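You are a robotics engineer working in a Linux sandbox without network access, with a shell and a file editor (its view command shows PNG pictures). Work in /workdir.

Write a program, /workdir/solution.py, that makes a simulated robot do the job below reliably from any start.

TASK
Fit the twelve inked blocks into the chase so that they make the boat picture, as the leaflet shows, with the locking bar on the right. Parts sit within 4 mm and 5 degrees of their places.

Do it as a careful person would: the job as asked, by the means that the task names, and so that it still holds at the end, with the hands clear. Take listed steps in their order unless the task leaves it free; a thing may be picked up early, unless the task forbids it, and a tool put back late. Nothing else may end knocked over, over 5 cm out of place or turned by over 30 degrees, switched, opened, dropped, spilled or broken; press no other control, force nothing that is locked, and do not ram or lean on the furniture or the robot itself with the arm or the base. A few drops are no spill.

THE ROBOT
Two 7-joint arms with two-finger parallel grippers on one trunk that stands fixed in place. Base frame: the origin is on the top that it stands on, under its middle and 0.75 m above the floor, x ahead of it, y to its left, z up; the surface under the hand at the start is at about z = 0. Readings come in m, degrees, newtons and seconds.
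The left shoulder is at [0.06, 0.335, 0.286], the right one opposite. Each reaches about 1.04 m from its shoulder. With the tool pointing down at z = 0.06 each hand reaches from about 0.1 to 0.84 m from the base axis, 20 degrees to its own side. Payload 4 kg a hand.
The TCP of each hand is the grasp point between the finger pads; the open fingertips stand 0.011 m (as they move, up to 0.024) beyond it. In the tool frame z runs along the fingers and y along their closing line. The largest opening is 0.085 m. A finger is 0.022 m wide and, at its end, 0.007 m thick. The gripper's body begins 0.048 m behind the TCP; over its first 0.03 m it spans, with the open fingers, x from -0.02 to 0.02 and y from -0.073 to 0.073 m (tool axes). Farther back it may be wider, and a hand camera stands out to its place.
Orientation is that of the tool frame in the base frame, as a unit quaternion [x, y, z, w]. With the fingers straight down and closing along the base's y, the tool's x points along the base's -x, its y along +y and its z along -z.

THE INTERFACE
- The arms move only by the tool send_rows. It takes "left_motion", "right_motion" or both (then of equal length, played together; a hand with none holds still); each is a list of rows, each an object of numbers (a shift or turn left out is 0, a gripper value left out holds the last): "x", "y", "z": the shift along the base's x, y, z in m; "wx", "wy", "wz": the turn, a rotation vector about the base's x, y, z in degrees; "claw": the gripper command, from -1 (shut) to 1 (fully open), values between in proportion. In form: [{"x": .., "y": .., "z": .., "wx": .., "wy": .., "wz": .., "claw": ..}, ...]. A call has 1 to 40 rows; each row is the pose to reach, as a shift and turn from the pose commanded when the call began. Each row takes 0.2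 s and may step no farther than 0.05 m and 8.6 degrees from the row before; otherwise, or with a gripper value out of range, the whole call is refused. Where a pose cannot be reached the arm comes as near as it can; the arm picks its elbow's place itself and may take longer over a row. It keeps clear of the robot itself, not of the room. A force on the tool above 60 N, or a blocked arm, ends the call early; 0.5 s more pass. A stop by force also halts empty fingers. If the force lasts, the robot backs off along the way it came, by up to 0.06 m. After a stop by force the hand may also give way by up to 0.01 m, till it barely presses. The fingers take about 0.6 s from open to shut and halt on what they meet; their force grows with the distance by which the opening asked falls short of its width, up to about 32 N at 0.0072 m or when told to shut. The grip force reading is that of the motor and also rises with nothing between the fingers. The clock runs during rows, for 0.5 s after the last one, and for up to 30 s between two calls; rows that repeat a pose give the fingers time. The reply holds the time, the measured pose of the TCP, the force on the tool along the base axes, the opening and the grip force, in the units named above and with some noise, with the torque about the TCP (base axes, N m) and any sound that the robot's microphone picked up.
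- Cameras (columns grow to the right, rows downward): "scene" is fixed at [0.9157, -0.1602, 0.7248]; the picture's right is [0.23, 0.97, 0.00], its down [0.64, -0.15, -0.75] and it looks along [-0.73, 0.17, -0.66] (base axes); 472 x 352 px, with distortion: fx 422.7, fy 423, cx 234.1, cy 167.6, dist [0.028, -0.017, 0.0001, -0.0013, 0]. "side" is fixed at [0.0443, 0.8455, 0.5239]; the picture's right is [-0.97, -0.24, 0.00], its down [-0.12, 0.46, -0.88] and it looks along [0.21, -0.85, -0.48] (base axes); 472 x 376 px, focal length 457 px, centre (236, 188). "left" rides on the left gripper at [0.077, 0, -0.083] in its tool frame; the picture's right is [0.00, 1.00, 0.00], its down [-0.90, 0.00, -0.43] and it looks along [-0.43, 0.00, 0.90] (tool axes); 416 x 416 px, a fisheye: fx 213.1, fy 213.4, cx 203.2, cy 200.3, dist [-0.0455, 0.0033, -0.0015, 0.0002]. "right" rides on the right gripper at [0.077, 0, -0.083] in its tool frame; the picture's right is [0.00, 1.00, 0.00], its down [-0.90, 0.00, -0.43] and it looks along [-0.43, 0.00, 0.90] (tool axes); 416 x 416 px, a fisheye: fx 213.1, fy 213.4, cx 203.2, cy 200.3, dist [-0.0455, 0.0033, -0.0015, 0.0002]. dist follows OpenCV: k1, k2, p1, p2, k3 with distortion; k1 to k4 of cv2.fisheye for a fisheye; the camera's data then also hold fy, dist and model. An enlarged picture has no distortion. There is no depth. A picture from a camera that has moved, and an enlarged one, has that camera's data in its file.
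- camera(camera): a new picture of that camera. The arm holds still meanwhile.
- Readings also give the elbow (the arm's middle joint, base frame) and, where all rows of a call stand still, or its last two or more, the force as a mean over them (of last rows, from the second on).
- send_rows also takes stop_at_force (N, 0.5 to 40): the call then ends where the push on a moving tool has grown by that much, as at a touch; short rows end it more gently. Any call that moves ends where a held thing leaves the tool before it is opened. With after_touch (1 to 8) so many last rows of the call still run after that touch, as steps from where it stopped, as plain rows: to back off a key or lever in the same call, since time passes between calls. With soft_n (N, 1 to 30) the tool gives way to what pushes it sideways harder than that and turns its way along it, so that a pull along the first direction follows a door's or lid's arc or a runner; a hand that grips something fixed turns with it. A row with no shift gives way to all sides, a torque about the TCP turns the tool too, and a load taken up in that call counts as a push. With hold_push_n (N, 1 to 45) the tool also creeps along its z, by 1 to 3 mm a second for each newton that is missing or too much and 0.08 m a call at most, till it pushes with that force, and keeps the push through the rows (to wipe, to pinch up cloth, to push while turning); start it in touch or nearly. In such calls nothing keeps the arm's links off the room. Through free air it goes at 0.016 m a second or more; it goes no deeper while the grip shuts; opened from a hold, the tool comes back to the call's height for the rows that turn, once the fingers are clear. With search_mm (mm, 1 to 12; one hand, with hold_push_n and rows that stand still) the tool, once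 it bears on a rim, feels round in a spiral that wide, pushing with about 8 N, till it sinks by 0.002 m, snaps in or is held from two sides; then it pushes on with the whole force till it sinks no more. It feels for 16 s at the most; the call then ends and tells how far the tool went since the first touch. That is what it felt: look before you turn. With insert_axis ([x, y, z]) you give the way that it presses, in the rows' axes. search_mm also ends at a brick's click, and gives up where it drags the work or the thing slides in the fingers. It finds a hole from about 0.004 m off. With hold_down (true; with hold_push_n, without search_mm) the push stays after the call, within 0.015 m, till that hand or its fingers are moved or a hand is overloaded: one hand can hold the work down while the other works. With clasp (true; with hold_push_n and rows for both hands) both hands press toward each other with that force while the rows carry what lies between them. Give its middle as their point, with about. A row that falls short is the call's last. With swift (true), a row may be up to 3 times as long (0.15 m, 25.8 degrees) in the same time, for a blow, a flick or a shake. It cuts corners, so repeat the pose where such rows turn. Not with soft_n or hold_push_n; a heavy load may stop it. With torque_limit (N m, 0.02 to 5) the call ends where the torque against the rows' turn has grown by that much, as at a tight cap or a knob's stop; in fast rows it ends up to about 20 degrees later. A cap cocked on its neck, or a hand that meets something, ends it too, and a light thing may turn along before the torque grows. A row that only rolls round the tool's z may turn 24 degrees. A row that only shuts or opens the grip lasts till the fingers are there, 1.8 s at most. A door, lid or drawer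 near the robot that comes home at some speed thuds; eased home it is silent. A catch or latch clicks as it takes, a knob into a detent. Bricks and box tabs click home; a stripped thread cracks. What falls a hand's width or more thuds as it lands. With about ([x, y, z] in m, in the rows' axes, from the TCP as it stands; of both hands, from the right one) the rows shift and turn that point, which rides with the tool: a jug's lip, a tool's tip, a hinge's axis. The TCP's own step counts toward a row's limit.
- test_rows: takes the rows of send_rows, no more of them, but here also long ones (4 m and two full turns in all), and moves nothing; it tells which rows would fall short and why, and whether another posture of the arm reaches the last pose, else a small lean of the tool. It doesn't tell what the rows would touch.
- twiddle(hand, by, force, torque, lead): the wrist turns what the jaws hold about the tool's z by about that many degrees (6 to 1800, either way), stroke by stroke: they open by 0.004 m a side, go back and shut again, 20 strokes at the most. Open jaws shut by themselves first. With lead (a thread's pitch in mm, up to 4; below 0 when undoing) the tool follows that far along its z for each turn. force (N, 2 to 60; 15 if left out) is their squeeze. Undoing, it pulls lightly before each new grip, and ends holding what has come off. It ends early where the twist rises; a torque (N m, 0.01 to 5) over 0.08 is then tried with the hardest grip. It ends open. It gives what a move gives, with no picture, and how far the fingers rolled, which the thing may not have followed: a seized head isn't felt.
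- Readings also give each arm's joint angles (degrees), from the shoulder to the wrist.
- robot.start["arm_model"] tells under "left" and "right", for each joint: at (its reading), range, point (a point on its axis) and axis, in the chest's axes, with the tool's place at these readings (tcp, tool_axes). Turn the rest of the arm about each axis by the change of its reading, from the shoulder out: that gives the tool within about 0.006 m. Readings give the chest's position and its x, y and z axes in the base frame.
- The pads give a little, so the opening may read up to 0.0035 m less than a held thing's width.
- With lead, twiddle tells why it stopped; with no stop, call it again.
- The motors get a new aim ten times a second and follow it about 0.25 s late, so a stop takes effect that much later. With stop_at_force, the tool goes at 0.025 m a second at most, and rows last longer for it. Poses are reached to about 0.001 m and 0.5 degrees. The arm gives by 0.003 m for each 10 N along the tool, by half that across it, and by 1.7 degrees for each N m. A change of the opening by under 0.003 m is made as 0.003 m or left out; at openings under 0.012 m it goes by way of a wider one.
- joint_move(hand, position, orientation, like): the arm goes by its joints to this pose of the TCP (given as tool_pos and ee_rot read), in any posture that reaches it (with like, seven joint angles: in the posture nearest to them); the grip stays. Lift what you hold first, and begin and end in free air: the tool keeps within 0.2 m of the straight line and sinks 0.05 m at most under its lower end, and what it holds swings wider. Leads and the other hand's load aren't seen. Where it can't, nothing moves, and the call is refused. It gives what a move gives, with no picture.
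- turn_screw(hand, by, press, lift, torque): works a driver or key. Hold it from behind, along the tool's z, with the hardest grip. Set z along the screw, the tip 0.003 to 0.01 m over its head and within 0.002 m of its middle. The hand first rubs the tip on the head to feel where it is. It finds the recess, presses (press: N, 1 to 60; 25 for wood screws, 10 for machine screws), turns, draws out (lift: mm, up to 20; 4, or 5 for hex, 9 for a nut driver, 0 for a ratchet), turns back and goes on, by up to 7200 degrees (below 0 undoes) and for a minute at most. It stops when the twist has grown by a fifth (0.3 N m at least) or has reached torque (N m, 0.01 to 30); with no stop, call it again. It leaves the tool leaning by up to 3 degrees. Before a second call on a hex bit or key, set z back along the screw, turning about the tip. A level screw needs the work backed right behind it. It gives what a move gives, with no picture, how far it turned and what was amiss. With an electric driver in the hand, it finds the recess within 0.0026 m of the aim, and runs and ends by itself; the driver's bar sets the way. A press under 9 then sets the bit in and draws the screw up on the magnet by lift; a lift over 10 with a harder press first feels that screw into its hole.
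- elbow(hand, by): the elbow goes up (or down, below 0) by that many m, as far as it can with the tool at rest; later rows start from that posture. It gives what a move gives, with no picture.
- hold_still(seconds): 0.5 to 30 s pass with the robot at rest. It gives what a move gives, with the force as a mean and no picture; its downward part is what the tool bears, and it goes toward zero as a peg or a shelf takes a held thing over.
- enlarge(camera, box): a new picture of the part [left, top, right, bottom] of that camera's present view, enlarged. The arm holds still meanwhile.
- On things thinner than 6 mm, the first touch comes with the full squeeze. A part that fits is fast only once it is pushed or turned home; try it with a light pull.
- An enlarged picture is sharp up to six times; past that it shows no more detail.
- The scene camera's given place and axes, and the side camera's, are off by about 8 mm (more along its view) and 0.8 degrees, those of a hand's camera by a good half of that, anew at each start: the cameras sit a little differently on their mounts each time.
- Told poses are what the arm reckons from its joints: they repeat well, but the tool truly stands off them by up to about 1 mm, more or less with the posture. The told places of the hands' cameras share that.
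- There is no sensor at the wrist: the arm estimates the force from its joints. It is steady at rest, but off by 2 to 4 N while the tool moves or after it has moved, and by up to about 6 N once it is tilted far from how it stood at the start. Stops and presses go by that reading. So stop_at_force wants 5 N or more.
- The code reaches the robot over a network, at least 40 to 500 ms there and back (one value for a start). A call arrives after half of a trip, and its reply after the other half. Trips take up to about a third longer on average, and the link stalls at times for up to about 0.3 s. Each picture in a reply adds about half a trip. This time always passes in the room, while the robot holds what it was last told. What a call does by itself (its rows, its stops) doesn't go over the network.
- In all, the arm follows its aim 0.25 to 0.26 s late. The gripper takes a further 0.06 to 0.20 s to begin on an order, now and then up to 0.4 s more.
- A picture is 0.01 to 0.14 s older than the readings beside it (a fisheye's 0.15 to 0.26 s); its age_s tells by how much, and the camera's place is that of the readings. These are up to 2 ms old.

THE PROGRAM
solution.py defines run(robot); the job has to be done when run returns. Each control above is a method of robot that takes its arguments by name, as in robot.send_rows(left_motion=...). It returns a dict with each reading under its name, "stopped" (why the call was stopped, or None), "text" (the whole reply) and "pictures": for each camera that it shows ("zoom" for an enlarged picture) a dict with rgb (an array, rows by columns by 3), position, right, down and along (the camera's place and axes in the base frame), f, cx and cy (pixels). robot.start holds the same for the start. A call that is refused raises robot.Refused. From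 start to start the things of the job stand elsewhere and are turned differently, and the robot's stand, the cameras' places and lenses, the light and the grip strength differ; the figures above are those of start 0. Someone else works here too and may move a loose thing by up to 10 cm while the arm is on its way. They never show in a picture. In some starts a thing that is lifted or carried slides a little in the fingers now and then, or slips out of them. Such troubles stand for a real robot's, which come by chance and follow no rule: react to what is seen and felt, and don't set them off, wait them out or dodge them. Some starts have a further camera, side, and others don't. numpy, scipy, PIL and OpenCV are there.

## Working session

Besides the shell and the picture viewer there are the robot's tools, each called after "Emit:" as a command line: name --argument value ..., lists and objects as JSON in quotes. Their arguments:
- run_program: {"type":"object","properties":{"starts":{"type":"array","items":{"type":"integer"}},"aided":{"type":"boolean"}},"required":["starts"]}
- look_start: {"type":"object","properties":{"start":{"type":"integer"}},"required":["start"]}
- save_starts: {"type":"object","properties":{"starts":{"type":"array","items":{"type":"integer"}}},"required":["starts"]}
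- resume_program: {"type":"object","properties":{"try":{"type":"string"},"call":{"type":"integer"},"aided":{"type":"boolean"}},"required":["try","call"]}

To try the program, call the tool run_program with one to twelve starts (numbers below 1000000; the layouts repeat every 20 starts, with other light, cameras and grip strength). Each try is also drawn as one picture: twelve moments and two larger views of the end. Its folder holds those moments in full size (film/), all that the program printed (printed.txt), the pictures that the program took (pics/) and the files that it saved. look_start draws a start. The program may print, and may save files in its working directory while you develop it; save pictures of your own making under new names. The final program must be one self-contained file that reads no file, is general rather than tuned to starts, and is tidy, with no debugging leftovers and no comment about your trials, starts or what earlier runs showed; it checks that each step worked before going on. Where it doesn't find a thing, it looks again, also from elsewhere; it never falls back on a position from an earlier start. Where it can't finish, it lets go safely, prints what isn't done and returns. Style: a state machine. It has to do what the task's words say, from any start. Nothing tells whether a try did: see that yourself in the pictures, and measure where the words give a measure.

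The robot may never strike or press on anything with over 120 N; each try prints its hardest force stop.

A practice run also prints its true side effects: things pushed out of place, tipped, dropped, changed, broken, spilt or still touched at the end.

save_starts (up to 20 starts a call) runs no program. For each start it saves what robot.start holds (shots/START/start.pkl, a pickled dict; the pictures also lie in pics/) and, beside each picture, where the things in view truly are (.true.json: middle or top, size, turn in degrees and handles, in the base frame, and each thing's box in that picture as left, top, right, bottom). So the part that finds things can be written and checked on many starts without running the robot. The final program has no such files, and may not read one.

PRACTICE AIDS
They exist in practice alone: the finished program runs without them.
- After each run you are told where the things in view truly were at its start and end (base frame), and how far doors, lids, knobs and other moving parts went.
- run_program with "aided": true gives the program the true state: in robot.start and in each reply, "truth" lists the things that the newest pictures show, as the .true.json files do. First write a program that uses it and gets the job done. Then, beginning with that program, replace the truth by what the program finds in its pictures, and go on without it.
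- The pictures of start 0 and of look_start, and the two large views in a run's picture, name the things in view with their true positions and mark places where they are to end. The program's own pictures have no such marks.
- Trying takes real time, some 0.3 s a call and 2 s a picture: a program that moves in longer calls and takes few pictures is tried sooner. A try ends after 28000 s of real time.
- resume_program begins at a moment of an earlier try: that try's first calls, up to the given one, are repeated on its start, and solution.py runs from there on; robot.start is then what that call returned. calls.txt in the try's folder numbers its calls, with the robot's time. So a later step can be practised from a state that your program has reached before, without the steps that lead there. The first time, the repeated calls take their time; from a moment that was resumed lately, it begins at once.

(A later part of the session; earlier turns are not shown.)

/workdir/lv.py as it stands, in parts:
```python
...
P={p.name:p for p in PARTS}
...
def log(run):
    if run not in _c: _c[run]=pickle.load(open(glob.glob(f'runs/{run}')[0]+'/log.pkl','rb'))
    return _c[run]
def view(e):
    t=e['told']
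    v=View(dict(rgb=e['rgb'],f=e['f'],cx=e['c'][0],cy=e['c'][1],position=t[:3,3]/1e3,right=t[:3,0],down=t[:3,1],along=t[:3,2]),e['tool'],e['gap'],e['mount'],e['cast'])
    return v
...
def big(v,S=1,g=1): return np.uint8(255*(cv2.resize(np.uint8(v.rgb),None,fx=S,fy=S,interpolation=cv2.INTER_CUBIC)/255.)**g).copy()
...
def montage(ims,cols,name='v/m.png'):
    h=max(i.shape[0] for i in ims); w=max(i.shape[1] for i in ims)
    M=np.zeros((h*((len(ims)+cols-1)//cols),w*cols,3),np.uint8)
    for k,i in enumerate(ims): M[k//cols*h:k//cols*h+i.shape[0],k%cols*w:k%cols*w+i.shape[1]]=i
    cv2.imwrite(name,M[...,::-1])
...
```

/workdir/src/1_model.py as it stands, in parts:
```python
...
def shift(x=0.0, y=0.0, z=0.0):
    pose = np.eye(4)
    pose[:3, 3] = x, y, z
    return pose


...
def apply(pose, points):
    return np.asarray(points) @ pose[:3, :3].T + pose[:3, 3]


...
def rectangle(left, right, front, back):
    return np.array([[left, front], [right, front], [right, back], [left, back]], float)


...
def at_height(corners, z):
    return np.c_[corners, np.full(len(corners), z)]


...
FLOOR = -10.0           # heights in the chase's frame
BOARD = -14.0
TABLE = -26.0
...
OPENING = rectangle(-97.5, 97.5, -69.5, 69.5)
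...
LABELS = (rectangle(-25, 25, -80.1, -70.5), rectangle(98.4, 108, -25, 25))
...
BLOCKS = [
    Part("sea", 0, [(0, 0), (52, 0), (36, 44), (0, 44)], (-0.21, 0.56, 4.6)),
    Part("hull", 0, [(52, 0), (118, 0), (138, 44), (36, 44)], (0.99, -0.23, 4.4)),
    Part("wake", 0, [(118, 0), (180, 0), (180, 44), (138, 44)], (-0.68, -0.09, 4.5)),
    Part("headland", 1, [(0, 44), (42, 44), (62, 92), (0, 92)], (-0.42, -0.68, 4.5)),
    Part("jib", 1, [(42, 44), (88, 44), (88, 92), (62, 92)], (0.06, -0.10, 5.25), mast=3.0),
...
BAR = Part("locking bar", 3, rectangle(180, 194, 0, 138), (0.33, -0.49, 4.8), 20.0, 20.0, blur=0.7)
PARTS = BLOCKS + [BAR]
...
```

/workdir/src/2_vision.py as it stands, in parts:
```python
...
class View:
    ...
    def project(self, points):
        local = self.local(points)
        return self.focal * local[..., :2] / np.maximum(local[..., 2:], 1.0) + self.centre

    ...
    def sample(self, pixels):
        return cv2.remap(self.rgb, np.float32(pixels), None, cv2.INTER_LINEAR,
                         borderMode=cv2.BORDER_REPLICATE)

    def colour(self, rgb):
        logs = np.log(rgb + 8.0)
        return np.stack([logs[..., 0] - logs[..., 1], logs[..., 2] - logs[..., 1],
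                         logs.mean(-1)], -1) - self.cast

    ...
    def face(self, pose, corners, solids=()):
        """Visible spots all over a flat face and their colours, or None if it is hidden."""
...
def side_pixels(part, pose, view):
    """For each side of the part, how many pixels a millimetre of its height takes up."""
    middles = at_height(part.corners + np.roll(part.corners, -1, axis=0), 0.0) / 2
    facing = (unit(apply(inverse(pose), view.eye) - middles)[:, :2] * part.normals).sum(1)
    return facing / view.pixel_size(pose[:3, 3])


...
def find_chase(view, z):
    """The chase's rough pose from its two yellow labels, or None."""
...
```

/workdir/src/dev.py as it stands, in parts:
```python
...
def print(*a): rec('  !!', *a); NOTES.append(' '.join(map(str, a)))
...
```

View /workdir/v/m.png

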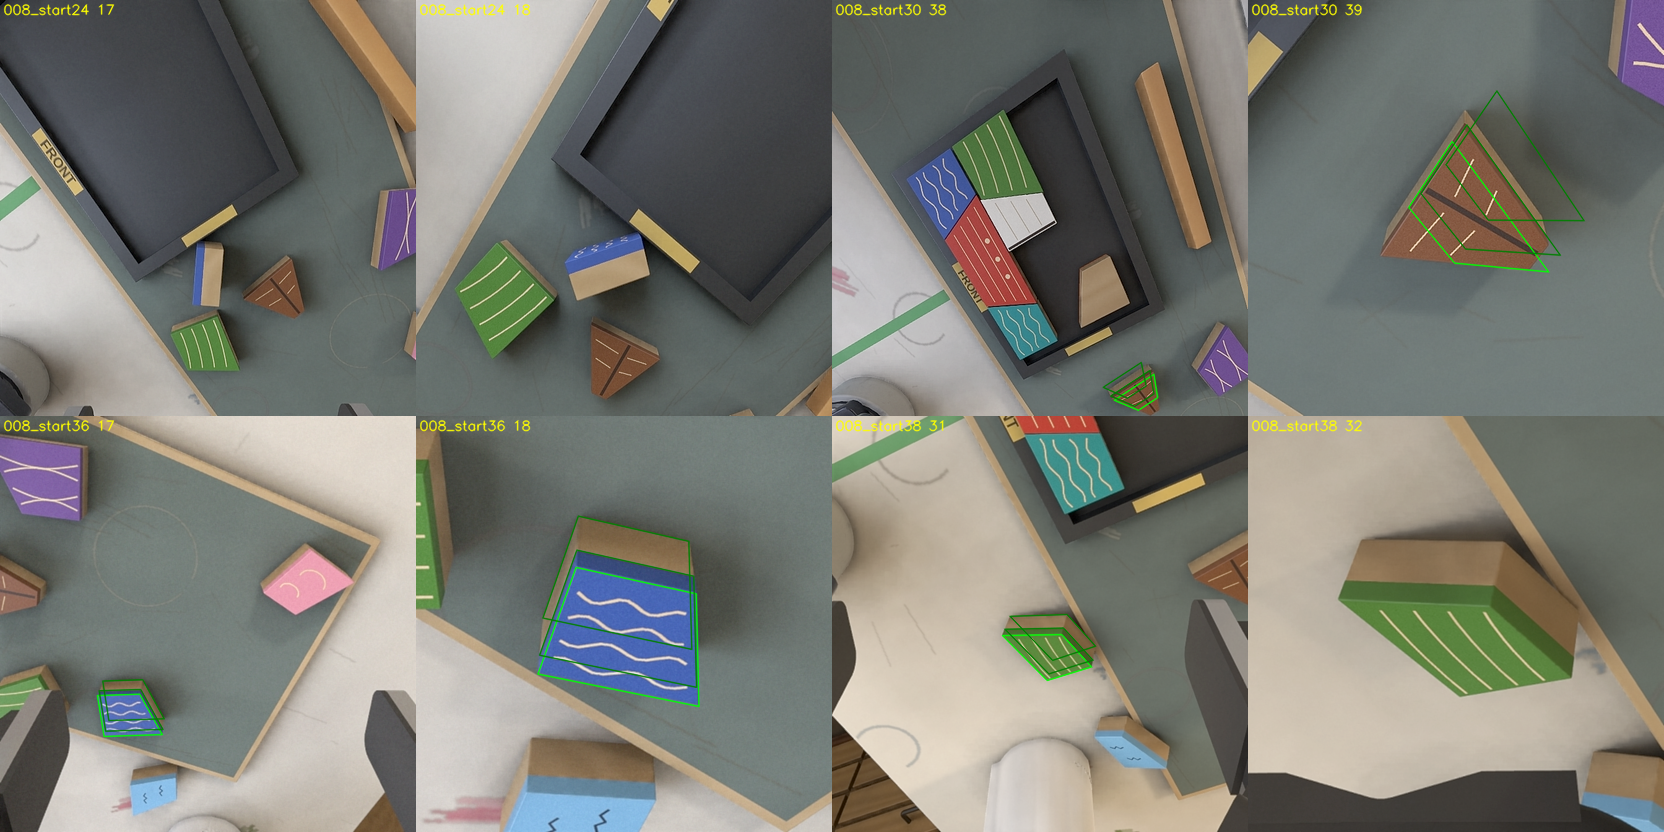

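```bash
cd /workdir && for s in 21 22 24 25 27 28 30 32 35 36 37 38; do echo "== $s: $(grep '!!' runs/008_start$s/dev.txt | grep -v 'All parts\|Not done' | cut -c6-60 | tr '\n' '|')"; done; grep -h -B1 -A3 "left the tool$" runs/008_start2[17]/dev.txt | grep -v "lag\|!!" | cut -c1-150; grep -h "calibrate" runs/008*/dev.txt | cut -c1-150 | awk '{print $3,$8,$9,$10,$11,$12,$13,$14,$15,$16,$17,$18,$19,$20,$21,$22}' | head -30; grep -h survey runs/008_start35/dev.txt | tail -1
```

```text
== 21: hull: not where it was|dawn sky: it came down on something|
== 22: 
== 24: sea: stopped in row 11 (right hand): the held thing lef|sea: not found|
== 25: 
== 27: locking bar: not yet in its place|locking bar: not yet in its place|locking bar: not yet in its place|locking bar: not yet in its place|locking bar: no grip found|locking bar: no grip found|
== 28: 
== 30: sail: stopped in row 12 (right hand): the held thing le|sail: not found|
== 32: 
== 35: gull: the fingers did not shut on it|gull: not found|
== 36: sea: not where it was|sea: not found|
== 37: setting up: the chase was not seen clearly|setting up: the chase was not seen clearly|setting up: the chase was not seen clearly|setting up: the chase was not seen clearly|
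== 38: headland: stopped in row 6 (left hand): the held thing |headland: not found|
r mount [ 2.5 -1.1 -1.4 -0.3 -0.1 -0.1] chase [274.7 19.5 25.8 0. 0. -89.7]
l mount [-3.1 -1.9 1.1 0.1 0.2 -0.6] chase [275. 19.8 25.2 -0. -0. -90. ]
r mount [ 4.2 -1.7 -3.4 -0.2 0.3 -0. ] chase [225.2 -30.4 26. -0. -0.
l mount [-0.6 1.4 2.4 0.5 0.3 -0.3] chase [225. -29.3 26. 0. 0. -90. ]
r mount [-4.8 2.5 -7.2 0.7 -0.2 0.6] chase [275. 119.7 25.7 -0. -0. -90.1] cast
l mount [ 0.4 -5.3 -0. -0.3 0.1 -0.1] chase [274.6 120.7 26. -0. -0. -90.
r mount [0.9 0.9 4.4 0. 0.2 0.3] chase [274.5 -31.1 25.7 0. 0. -89.9] cast
l mount [ 2.6 1.9 6.7 0.6 -0.3 0.2] chase [274.8 -30.9 25.8 0. 0. -89.9]
r mount [ 1.9 1.1 -6.3 0.2 -0.3 -0.3] chase [274.9 19.9 25.6 -0. -0. -90.1]
l mount [-3. 5.9 -4.4 -0.1 -0.1 0.1] chase [275. 21.7 26.2 0. 0. -89.9] cast
r mount [-2.5 0.2 1.7 -0.1 -0.2 -0.6] chase [275.1 -31.4 25.6 -0. -0. -90. ]
l mount [ 3.8 -5. -4.3 -0.1 -0.1 -0.2] chase [274.7 -31.3 25.6 -0. -0. -90.
r mount [ 3. 3.4 -8. 0.1 0.1 0. ] chase [275.1 69.4 25.9 -0. -0.
l mount [-2.5 -0.7 0.2 -0.1 0.3 -0. ] chase [275. 69.3 25.5 -0. -0. -90.1]
r mount [ 2.2 -2. -3.9 -0.1 -0.3 0.3] chase [275.1 20.4 26. -0. -0. -90.1]
l mount [ 3.4 -1.9 -8.7 0.3 -0. 0.2] chase [275.2 21.5 25.7 -0. -0. -90.1]
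r mount [-0.1 0.8 3.5 -0.1 1. -0.1] chase [276.1 20.3 26.5 -0. -0. -90.1] cast
l mount [-5.1 0.5 5.4 -0.3 0.2 -0. ] chase [276.1 20.2 25.9 -0. -0. -90.
r mount [-4.4 2.9 -2.5 0.4 0. 0.1] chase [275. 119.7 26.2 -0. -0. -90.1] cast
l mount [-1.9 0.1 -3. 0.1 0.3 0. ] chase [274.8 120.4 25.5 -0. -0. -90.1]
r mount [ 3.6 -4.3 -1.5 -0.1 0. 0.9] chase [274.1 -81. 25.8 0. 0. -90.
l [ 229.1 -101.1 153.4 0. -0.1 202.3] q [80.3, 30.5, 17.6, 97.0, -10.8, 54.3, -80.9]
l [ 229.1 -101.5 152.8 0.2 -0.2 202.1] q [77.6, 30.3, 13.4, 96.7, -8.1, 54.0, -83.3]
l [ 228.9 -100.9 152.8 0.1 0. 202.3] q [76.3, 30.1, 11.7, 96.9, -7.3, 53.8, -83.9]
l [ 228.6 -100.9 153.5 0.1 0. 202.3] q [75.0, 30.0, 9.6, 96.8, -5.9, 53.8, -85.5]
l q[75, 30, 9]            
r mount [ 7.5 2.2 -5.1 -0.3 0.7 0.4] chase [274.5 19. 26. -0. -0. -90.1]
l mount [-0.9 4.5 -9.3 0.2 0.2 -0.3] chase [274.2 19. 25.8 -0. -0. -90. ]
   85 #15 l survey [None] -> CHOOSE sea:0.96 head:0.95 sail:0.91 hill:0.95 dawn:0.98 tops:0.94 lock:0.89 jib:0.94 clou:0.90 sun:1.00 hull:0.82 wake:0.98 q[-6, 8, 5]
```

```bash
cd /workdir && cat > t12.py <<'E'
from lv import *
W=[];B={p:[] for p in BLOCKS};T={p:[] for p in PARTS};G={k:[] for k in('board','table','trim','label','floor','rim')}
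for run in glob.glob('runs/008*'):
    L=log(run[5:])
    for i,e in enumerate(L[:-1]):
        v=None
        if e['state']=='survey' and e['cast'].any():
            v=view(e)
            for k,a,z in(('board',rectangle(-400,400,-90,150),BOARD),('table',rectangle(-400,400,-200,-115),TABLE),('trim',rectangle(-400,400,-103,-100),BOARD),('label',LABELS[1],0),('floor',OPENING,FLOOR)):
                f=v.face(e['chase']@shift(z=z),a)
                if f: G[k].append(np.median(f.colours,0))
        if e['state']!='approach' or L[i+1]['state']!='carry': continue
        p=P[e['part']]; pose=L[i+1]['poses'][p.name]; v=view(e)
        f=v.face(pose,p.corners)
        if f: T[p].append(np.median(f.colours,0))
        if p is BAR: continue
        for s,sc in enumerate(side_pixels(p,pose,v)):
            if sc*7>6:
                pts=np.linspace(p.corners[s],p.corners[(s+1)%4],12)[2:-2]
                c=lambda z: np.median(v.colour(v.sample(v.project(apply(pose,at_height(pts,z)))[None])[0]),0)
                W.append(c(-14)); B[p].append(c(-3.5))
q=lambda a: ' '.join(str(x) for x in np.percentile(np.array(a),[3,50,97],axis=0).T)
print('wood',len(W),q(W))
for k in G: 
    if G[k]: print(k,q(G[k]))
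for p in PARTS: print(p.name[:6],p.colour,'top',q(T[p]),'band',q(B[p]) if B.get(p) else '')
e=log('008_start30')[37]; v=view(e); print('bottom',v.colour(v.rgb[290,270]),v.colour(v.rgb[310,265])); e=log('008_start24')[17]; v=view(e); print('side',v.colour(v.rgb[275,190]))
E
python t12.py; cat > t13.py <<'E'
from lv import *
L=log('008_start37'); vs=[view(e) for e in L[8:13]]
print([e['state'] for e in L[8:13]],[find_chase(v,26) is not None for v in vs])
montage([big(v) for v in vs],5)
E
python t13.py
```

```text
wood 82 [0.17 0.23 0.27] [-0.45 -0.37 -0.26] [4.02 4.42 4.91]
board [-0.09 -0.04 -0.01] [-0.15 -0.09 -0.03] [4.22 4.47 4.8 ]
table [0.02 0.04 0.09] [-0.13 -0.08 -0.03] [5.   5.25 5.47]
trim [0.02 0.14 0.18] [-0.3  -0.23 -0.15] [4.76 5.01 5.26]
label [0.16 0.18 0.2 ] [-0.66 -0.59 -0.55] [4.96 5.05 5.23]
floor [-0.04 -0.01  0.02] [-0.03  0.01  0.06] [4.04 4.24 4.62]
sea [-0.21  0.56  4.6 ] top [-0.38 -0.29 -0.22] [0.51 0.56 0.65] [4.37 4.62 4.78] band [-0.36 -0.26 -0.17] [0.42 0.47 0.66] [3.98 4.33 4.55]
hull [ 0.99 -0.23  4.4 ] top [0.86 0.91 1.12] [-0.29 -0.2  -0.17] [4.14 4.5  4.66] band 
wake [-0.68 -0.09  4.5 ] top [-0.72 -0.63 -0.58] [-0.12 -0.11 -0.07] [4.44 4.62 4.7 ] band [-0.7  -0.65 -0.62] [-0.18 -0.16 -0.1 ] [3.72 3.96 4.2 ]
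headla [-0.42 -0.68  4.5 ] top [-0.47 -0.39 -0.29] [-0.91 -0.66 -0.63] [4.28 4.51 4.55] band [-0.39 -0.32 -0.27] [-0.9  -0.71 -0.55] [3.76 3.97 4.57]
jib [ 0.06 -0.1   5.25] top [0.05 0.06 0.08] [-0.14 -0.1  -0.08] [5.28 5.35 5.43] band [0.03 0.09 0.1 ] [-0.2  -0.17 -0.1 ] [4.48 4.72 5.11]
sail [ 0.64 -0.84  4.6 ] top [0.64 0.68 0.68] [-1.02 -0.95 -0.87] [4.44 4.59 4.65] band [0.63 0.68 0.69] [-0.91 -0.86 -0.8 ] [4.26 4.47 4.57]
hill [0.35 0.58 4.6 ] top [0.25 0.34 0.37] [0.53 0.63 0.65] [4.54 4.67 4.74] band [0.28 0.3  0.32] [0.43 0.61 0.63] [4.25 4.53 4.63]
cloud [0.   0.01 4.75] top [-0.02  0.01  0.02] [-0.03 -0.    0.02] [4.73 4.84 4.98] band [-0.    0.01  0.03] [-0.06 -0.03 -0.01] [4.12 4.37 4.46]
dawn s [0.46 0.08 5.1 ] top [0.39 0.47 0.52] [0.1  0.11 0.14] [4.98 5.15 5.29] band [0.47 0.52 0.56] [-0.02  0.04  0.16] [4.45 4.92 5.17]
topsai [ 0.42 -0.32  4.4 ] top [0.34 0.39 0.46] [-0.4  -0.24 -0.16] [4.24 4.55 4.63] band [0.35 0.41 0.43] [-0.35 -0.33 -0.25] [3.82 3.93 4.17]
gull [-0.35  0.19  5.05] top [-0.38 -0.37 -0.32] [0.18 0.2  0.23] [4.95 5.13 5.24] band [-0.41 -0.38 -0.31] [0.12 0.2  0.27] [4.81 4.93 5.08]
sun [ 0.29 -1.24  4.75] top [0.17 0.19 0.2 ] [-1.39 -1.16 -0.89] [4.78 4.9  4.97] band [0.2  0.21 0.23] [-1.33 -1.18 -1.16] [4.28 4.48 4.8 ]
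lockin [ 0.33 -0.49  4.8 ] top [0.31 0.33 0.34] [-0.5  -0.46 -0.43] [4.83 4.91 5.  ] band 
bottom [ 0.22 -0.34  4.75] [ 0.21 -0.34  4.75]
side [ 0.21 -0.38  4.88]
['calibrate', 'calibrate', 'calibrate', 'calibrate', 'calibrate'] [True, True, True, False, True]
```

View /workdir/v/m.png

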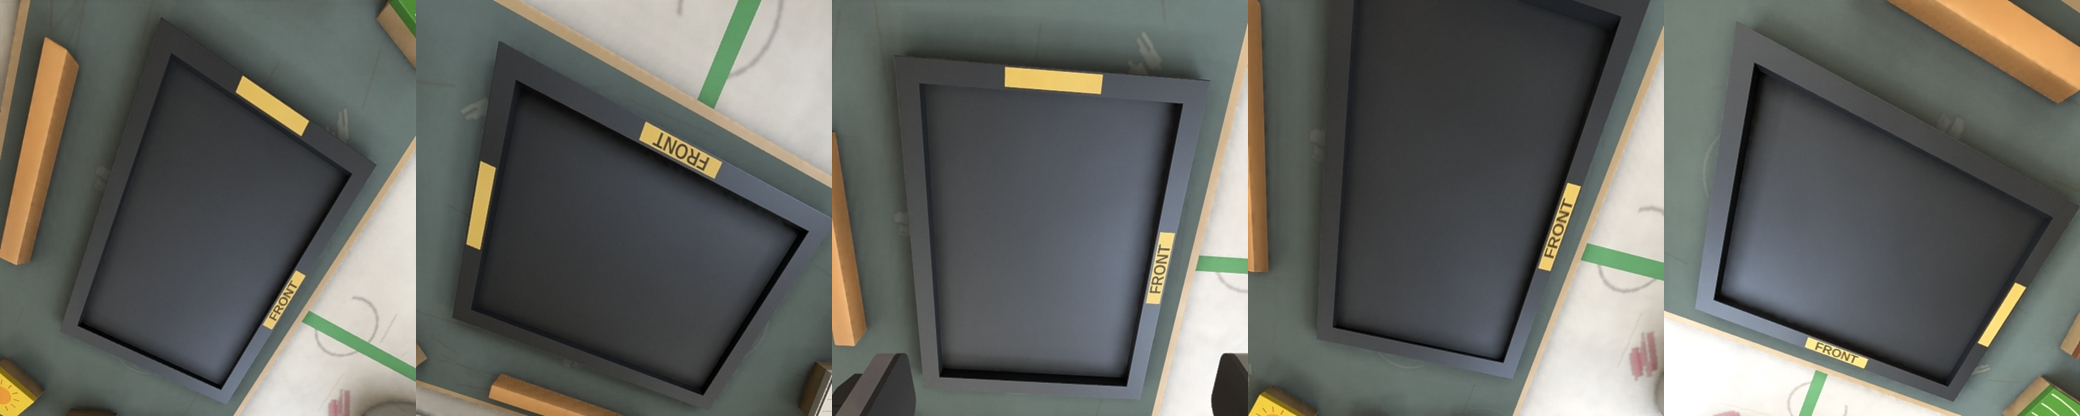

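```bash
cd /workdir && grep -v " lag " runs/008_start27/dev.txt | grep -A14 -m1 "seat \[locking" | cut -c1-170; grep -v " lag " runs/008_start21/dev.txt | grep -B4 -A2 "came down" | cut -c1-190;  grep -B3 "came down" runs/008_start21/dev.txt | head -3; grep -h "\[locking bar\]" runs/008_start2[1258]/dev.txt runs/008_start32/dev.txt | grep "check\|carry" | cut -c1-170
```

```text
  580 #69 l seat [locking bar] -> CHECK  q[45, 35, -24]
  !! locking bar: not yet in its place
  585 #70 l check [locking bar] -> CHOOSE merit 0.95 tilt 12 err [-0.4 -0.8  1.2  0.3 11.7] OFF [ -1.5  -0.1   0.8   0.2 -11.7   0.2] q[24, 38, -51]
  585 #70 l plan [locking bar] -> DRAG  q[24, 38, -51]
      STOP stopped in row 13 (left hand): the force on the tool changed by as muc
  597 #70 l drag [locking bar] -> CHECK  q[31, 43, -48]
  !! locking bar: not yet in its place
  599 #71 l check [locking bar] -> CHOOSE merit 0.98 tilt 11 err [ 0.6 -0.7  1.2  1.1 11. ] OFF [ -1.4   1.3   0.9  -2.2 -10.8   0.7] q[24, 37, -50]
  599 #71 l plan [locking bar] -> DRAG  q[24, 37, -50]
      STOP stopped in row 13 (left hand): the force on the tool changed by as muc
  611 #71 l drag [locking bar] -> CHECK  q[31, 43, -48]
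  !! locking bar: not yet in its place
  613 #72 l check [locking bar] -> CHOOSE merit 0.98 tilt 10 err [ 0.3 -0.7  1.2  0.8 10.2] OFF [ -1.3   0.8   0.8  -1.4 -10.1   0.6] q[24, 37, -50]
  613 #72 l plan [locking bar] -> DRAG  q[24, 37, -50]
      STOP stopped in row 14 (left hand): the force on the tool changed by as muc
  431 #55 r approach [dawn sky] -> GRASP merit 0.98 tilt 0 err [-0.9  0.3 -0.2  0.1  0. ] q[-9, 26, -5]
  438 #55 r grasp [dawn sky] -> CARRY  q[-10, 23, -5]
  442 #57 r carry [dawn sky] -> SEAT depth 3.6 vs plan [ 0.9  0.4 -1.9  0.8 -0.2  0.5] err [ 0.1 -0.8 -1.3  0.8  0.8] chase [274.8  19.5 -89.7] q[39, 39, -25]
  449 #57 r seat [dawn sky] TROUBLE at [319.3  58.   64.    0.4   0.4 -90.3] q [40.1, 41.7, -24.3, 100.4, 23.1, 42.7, 13.7]
  !! dawn sky: it came down on something
  451 #57 r recover [dawn sky] -> SET_DOWN  q[38, 38, -26]
  460 #57 r set_down [dawn sky] -> CHOOSE  q[-2, 27, -28]
        lag [ 2.2  0.1  1.1  0.  -0.4  0.1] gap 45.7
        lag [ 2.1  0.6  2.5  0.2 -0.4 -0.1] gap 45.7
  449 #57 r seat [dawn sky] TROUBLE at [319.3  58.   64.    0.4   0.4 -90.3] q [40.1, 41.7, -24.3, 100.4, 23.1, 42.7, 13.7]
  595 #76 l carry [locking bar] -> SEAT depth 5.0 vs plan [ 0.  -0.8 -0.  -0.  -0.1  0. ] err [-1.4 -0.7 -1.   0.1 -3.5] chase [275.2  20.2 -90. ] q[23, 55, -67]
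  611 #77 l check [locking bar] -> CHOOSE merit 0.94 tilt 0 err [ 0.3  0.9 -0.8 -0.6  0. ] OFF [-1.7 -0.9 -0.   0.   0.  -0.5] q[25, 38, -50]
  560 #70 l carry [locking bar] -> SEAT depth 4.8 vs plan [-1.5 -2.1 -0.2  0.  -0.   0.3] err [-0.6  1.2  0.2  0.  -0.8] chase [224.5 -29.1 -90. ] q[47, 42, -36]
  576 #71 l check [locking bar] -> CHOOSE merit 0.91 tilt 0 err [ 0.3  0.9 -0.  -0.3  0. ] OFF [-2.  -0.3 -0.   0.   0.  -0.4] q[57, 30, -14]
  546 #69 r carry [locking bar] -> SEAT depth 4.1 vs plan [ 0.3  0.6 -0.9 -0.  -0.1  0.1] err [ 0.6 -1.  -0.8  0.1 -1.6] chase [273.6 -30.5 -89.9] q[31, 21, -15]
  563 #70 r check [locking bar] -> CHOOSE merit 0.92 tilt 0 err [-0.4 -0.7 -0.3  0.3  0. ] OFF [-1.8 -0.1 -0.   0.   0.   0.2] q[3, 26, -44]
  510 #70 r carry [locking bar] -> SEAT depth 4.6 vs plan [-0.   0.1 -0.5  0.   0.2 -0. ] err [ 0.1 -0.9 -0.  -0.1 -1.5] chase [274.4 -30.6 -90. ] q[30, 21, -16]
  527 #71 r check [locking bar] -> CHOOSE merit 0.91 tilt 0 err [-0.2 -1.1 -0.4 -0.2  0. ] OFF [-1.5  0.4 -0.   0.   0.  -0.2] q[4, 26, -42]
  608 #70 l carry [locking bar] -> SEAT depth 4.5 vs plan [-1.2  0.8 -0.5  0.  -0.1  0.3] err [-0.8  1.4 -1.   0.  -0.5] chase [274.4  21.6 -90. ] q[41, 38, -30]
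  627 #71 l check [locking bar] -> CHOOSE merit 0.94 tilt 0 err [ 0.3  1.4 -0.3 -0.2  0. ] OFF [-1.8 -0.1 -0.   0.   0.  -0.2] q[22, 40, -55]
```

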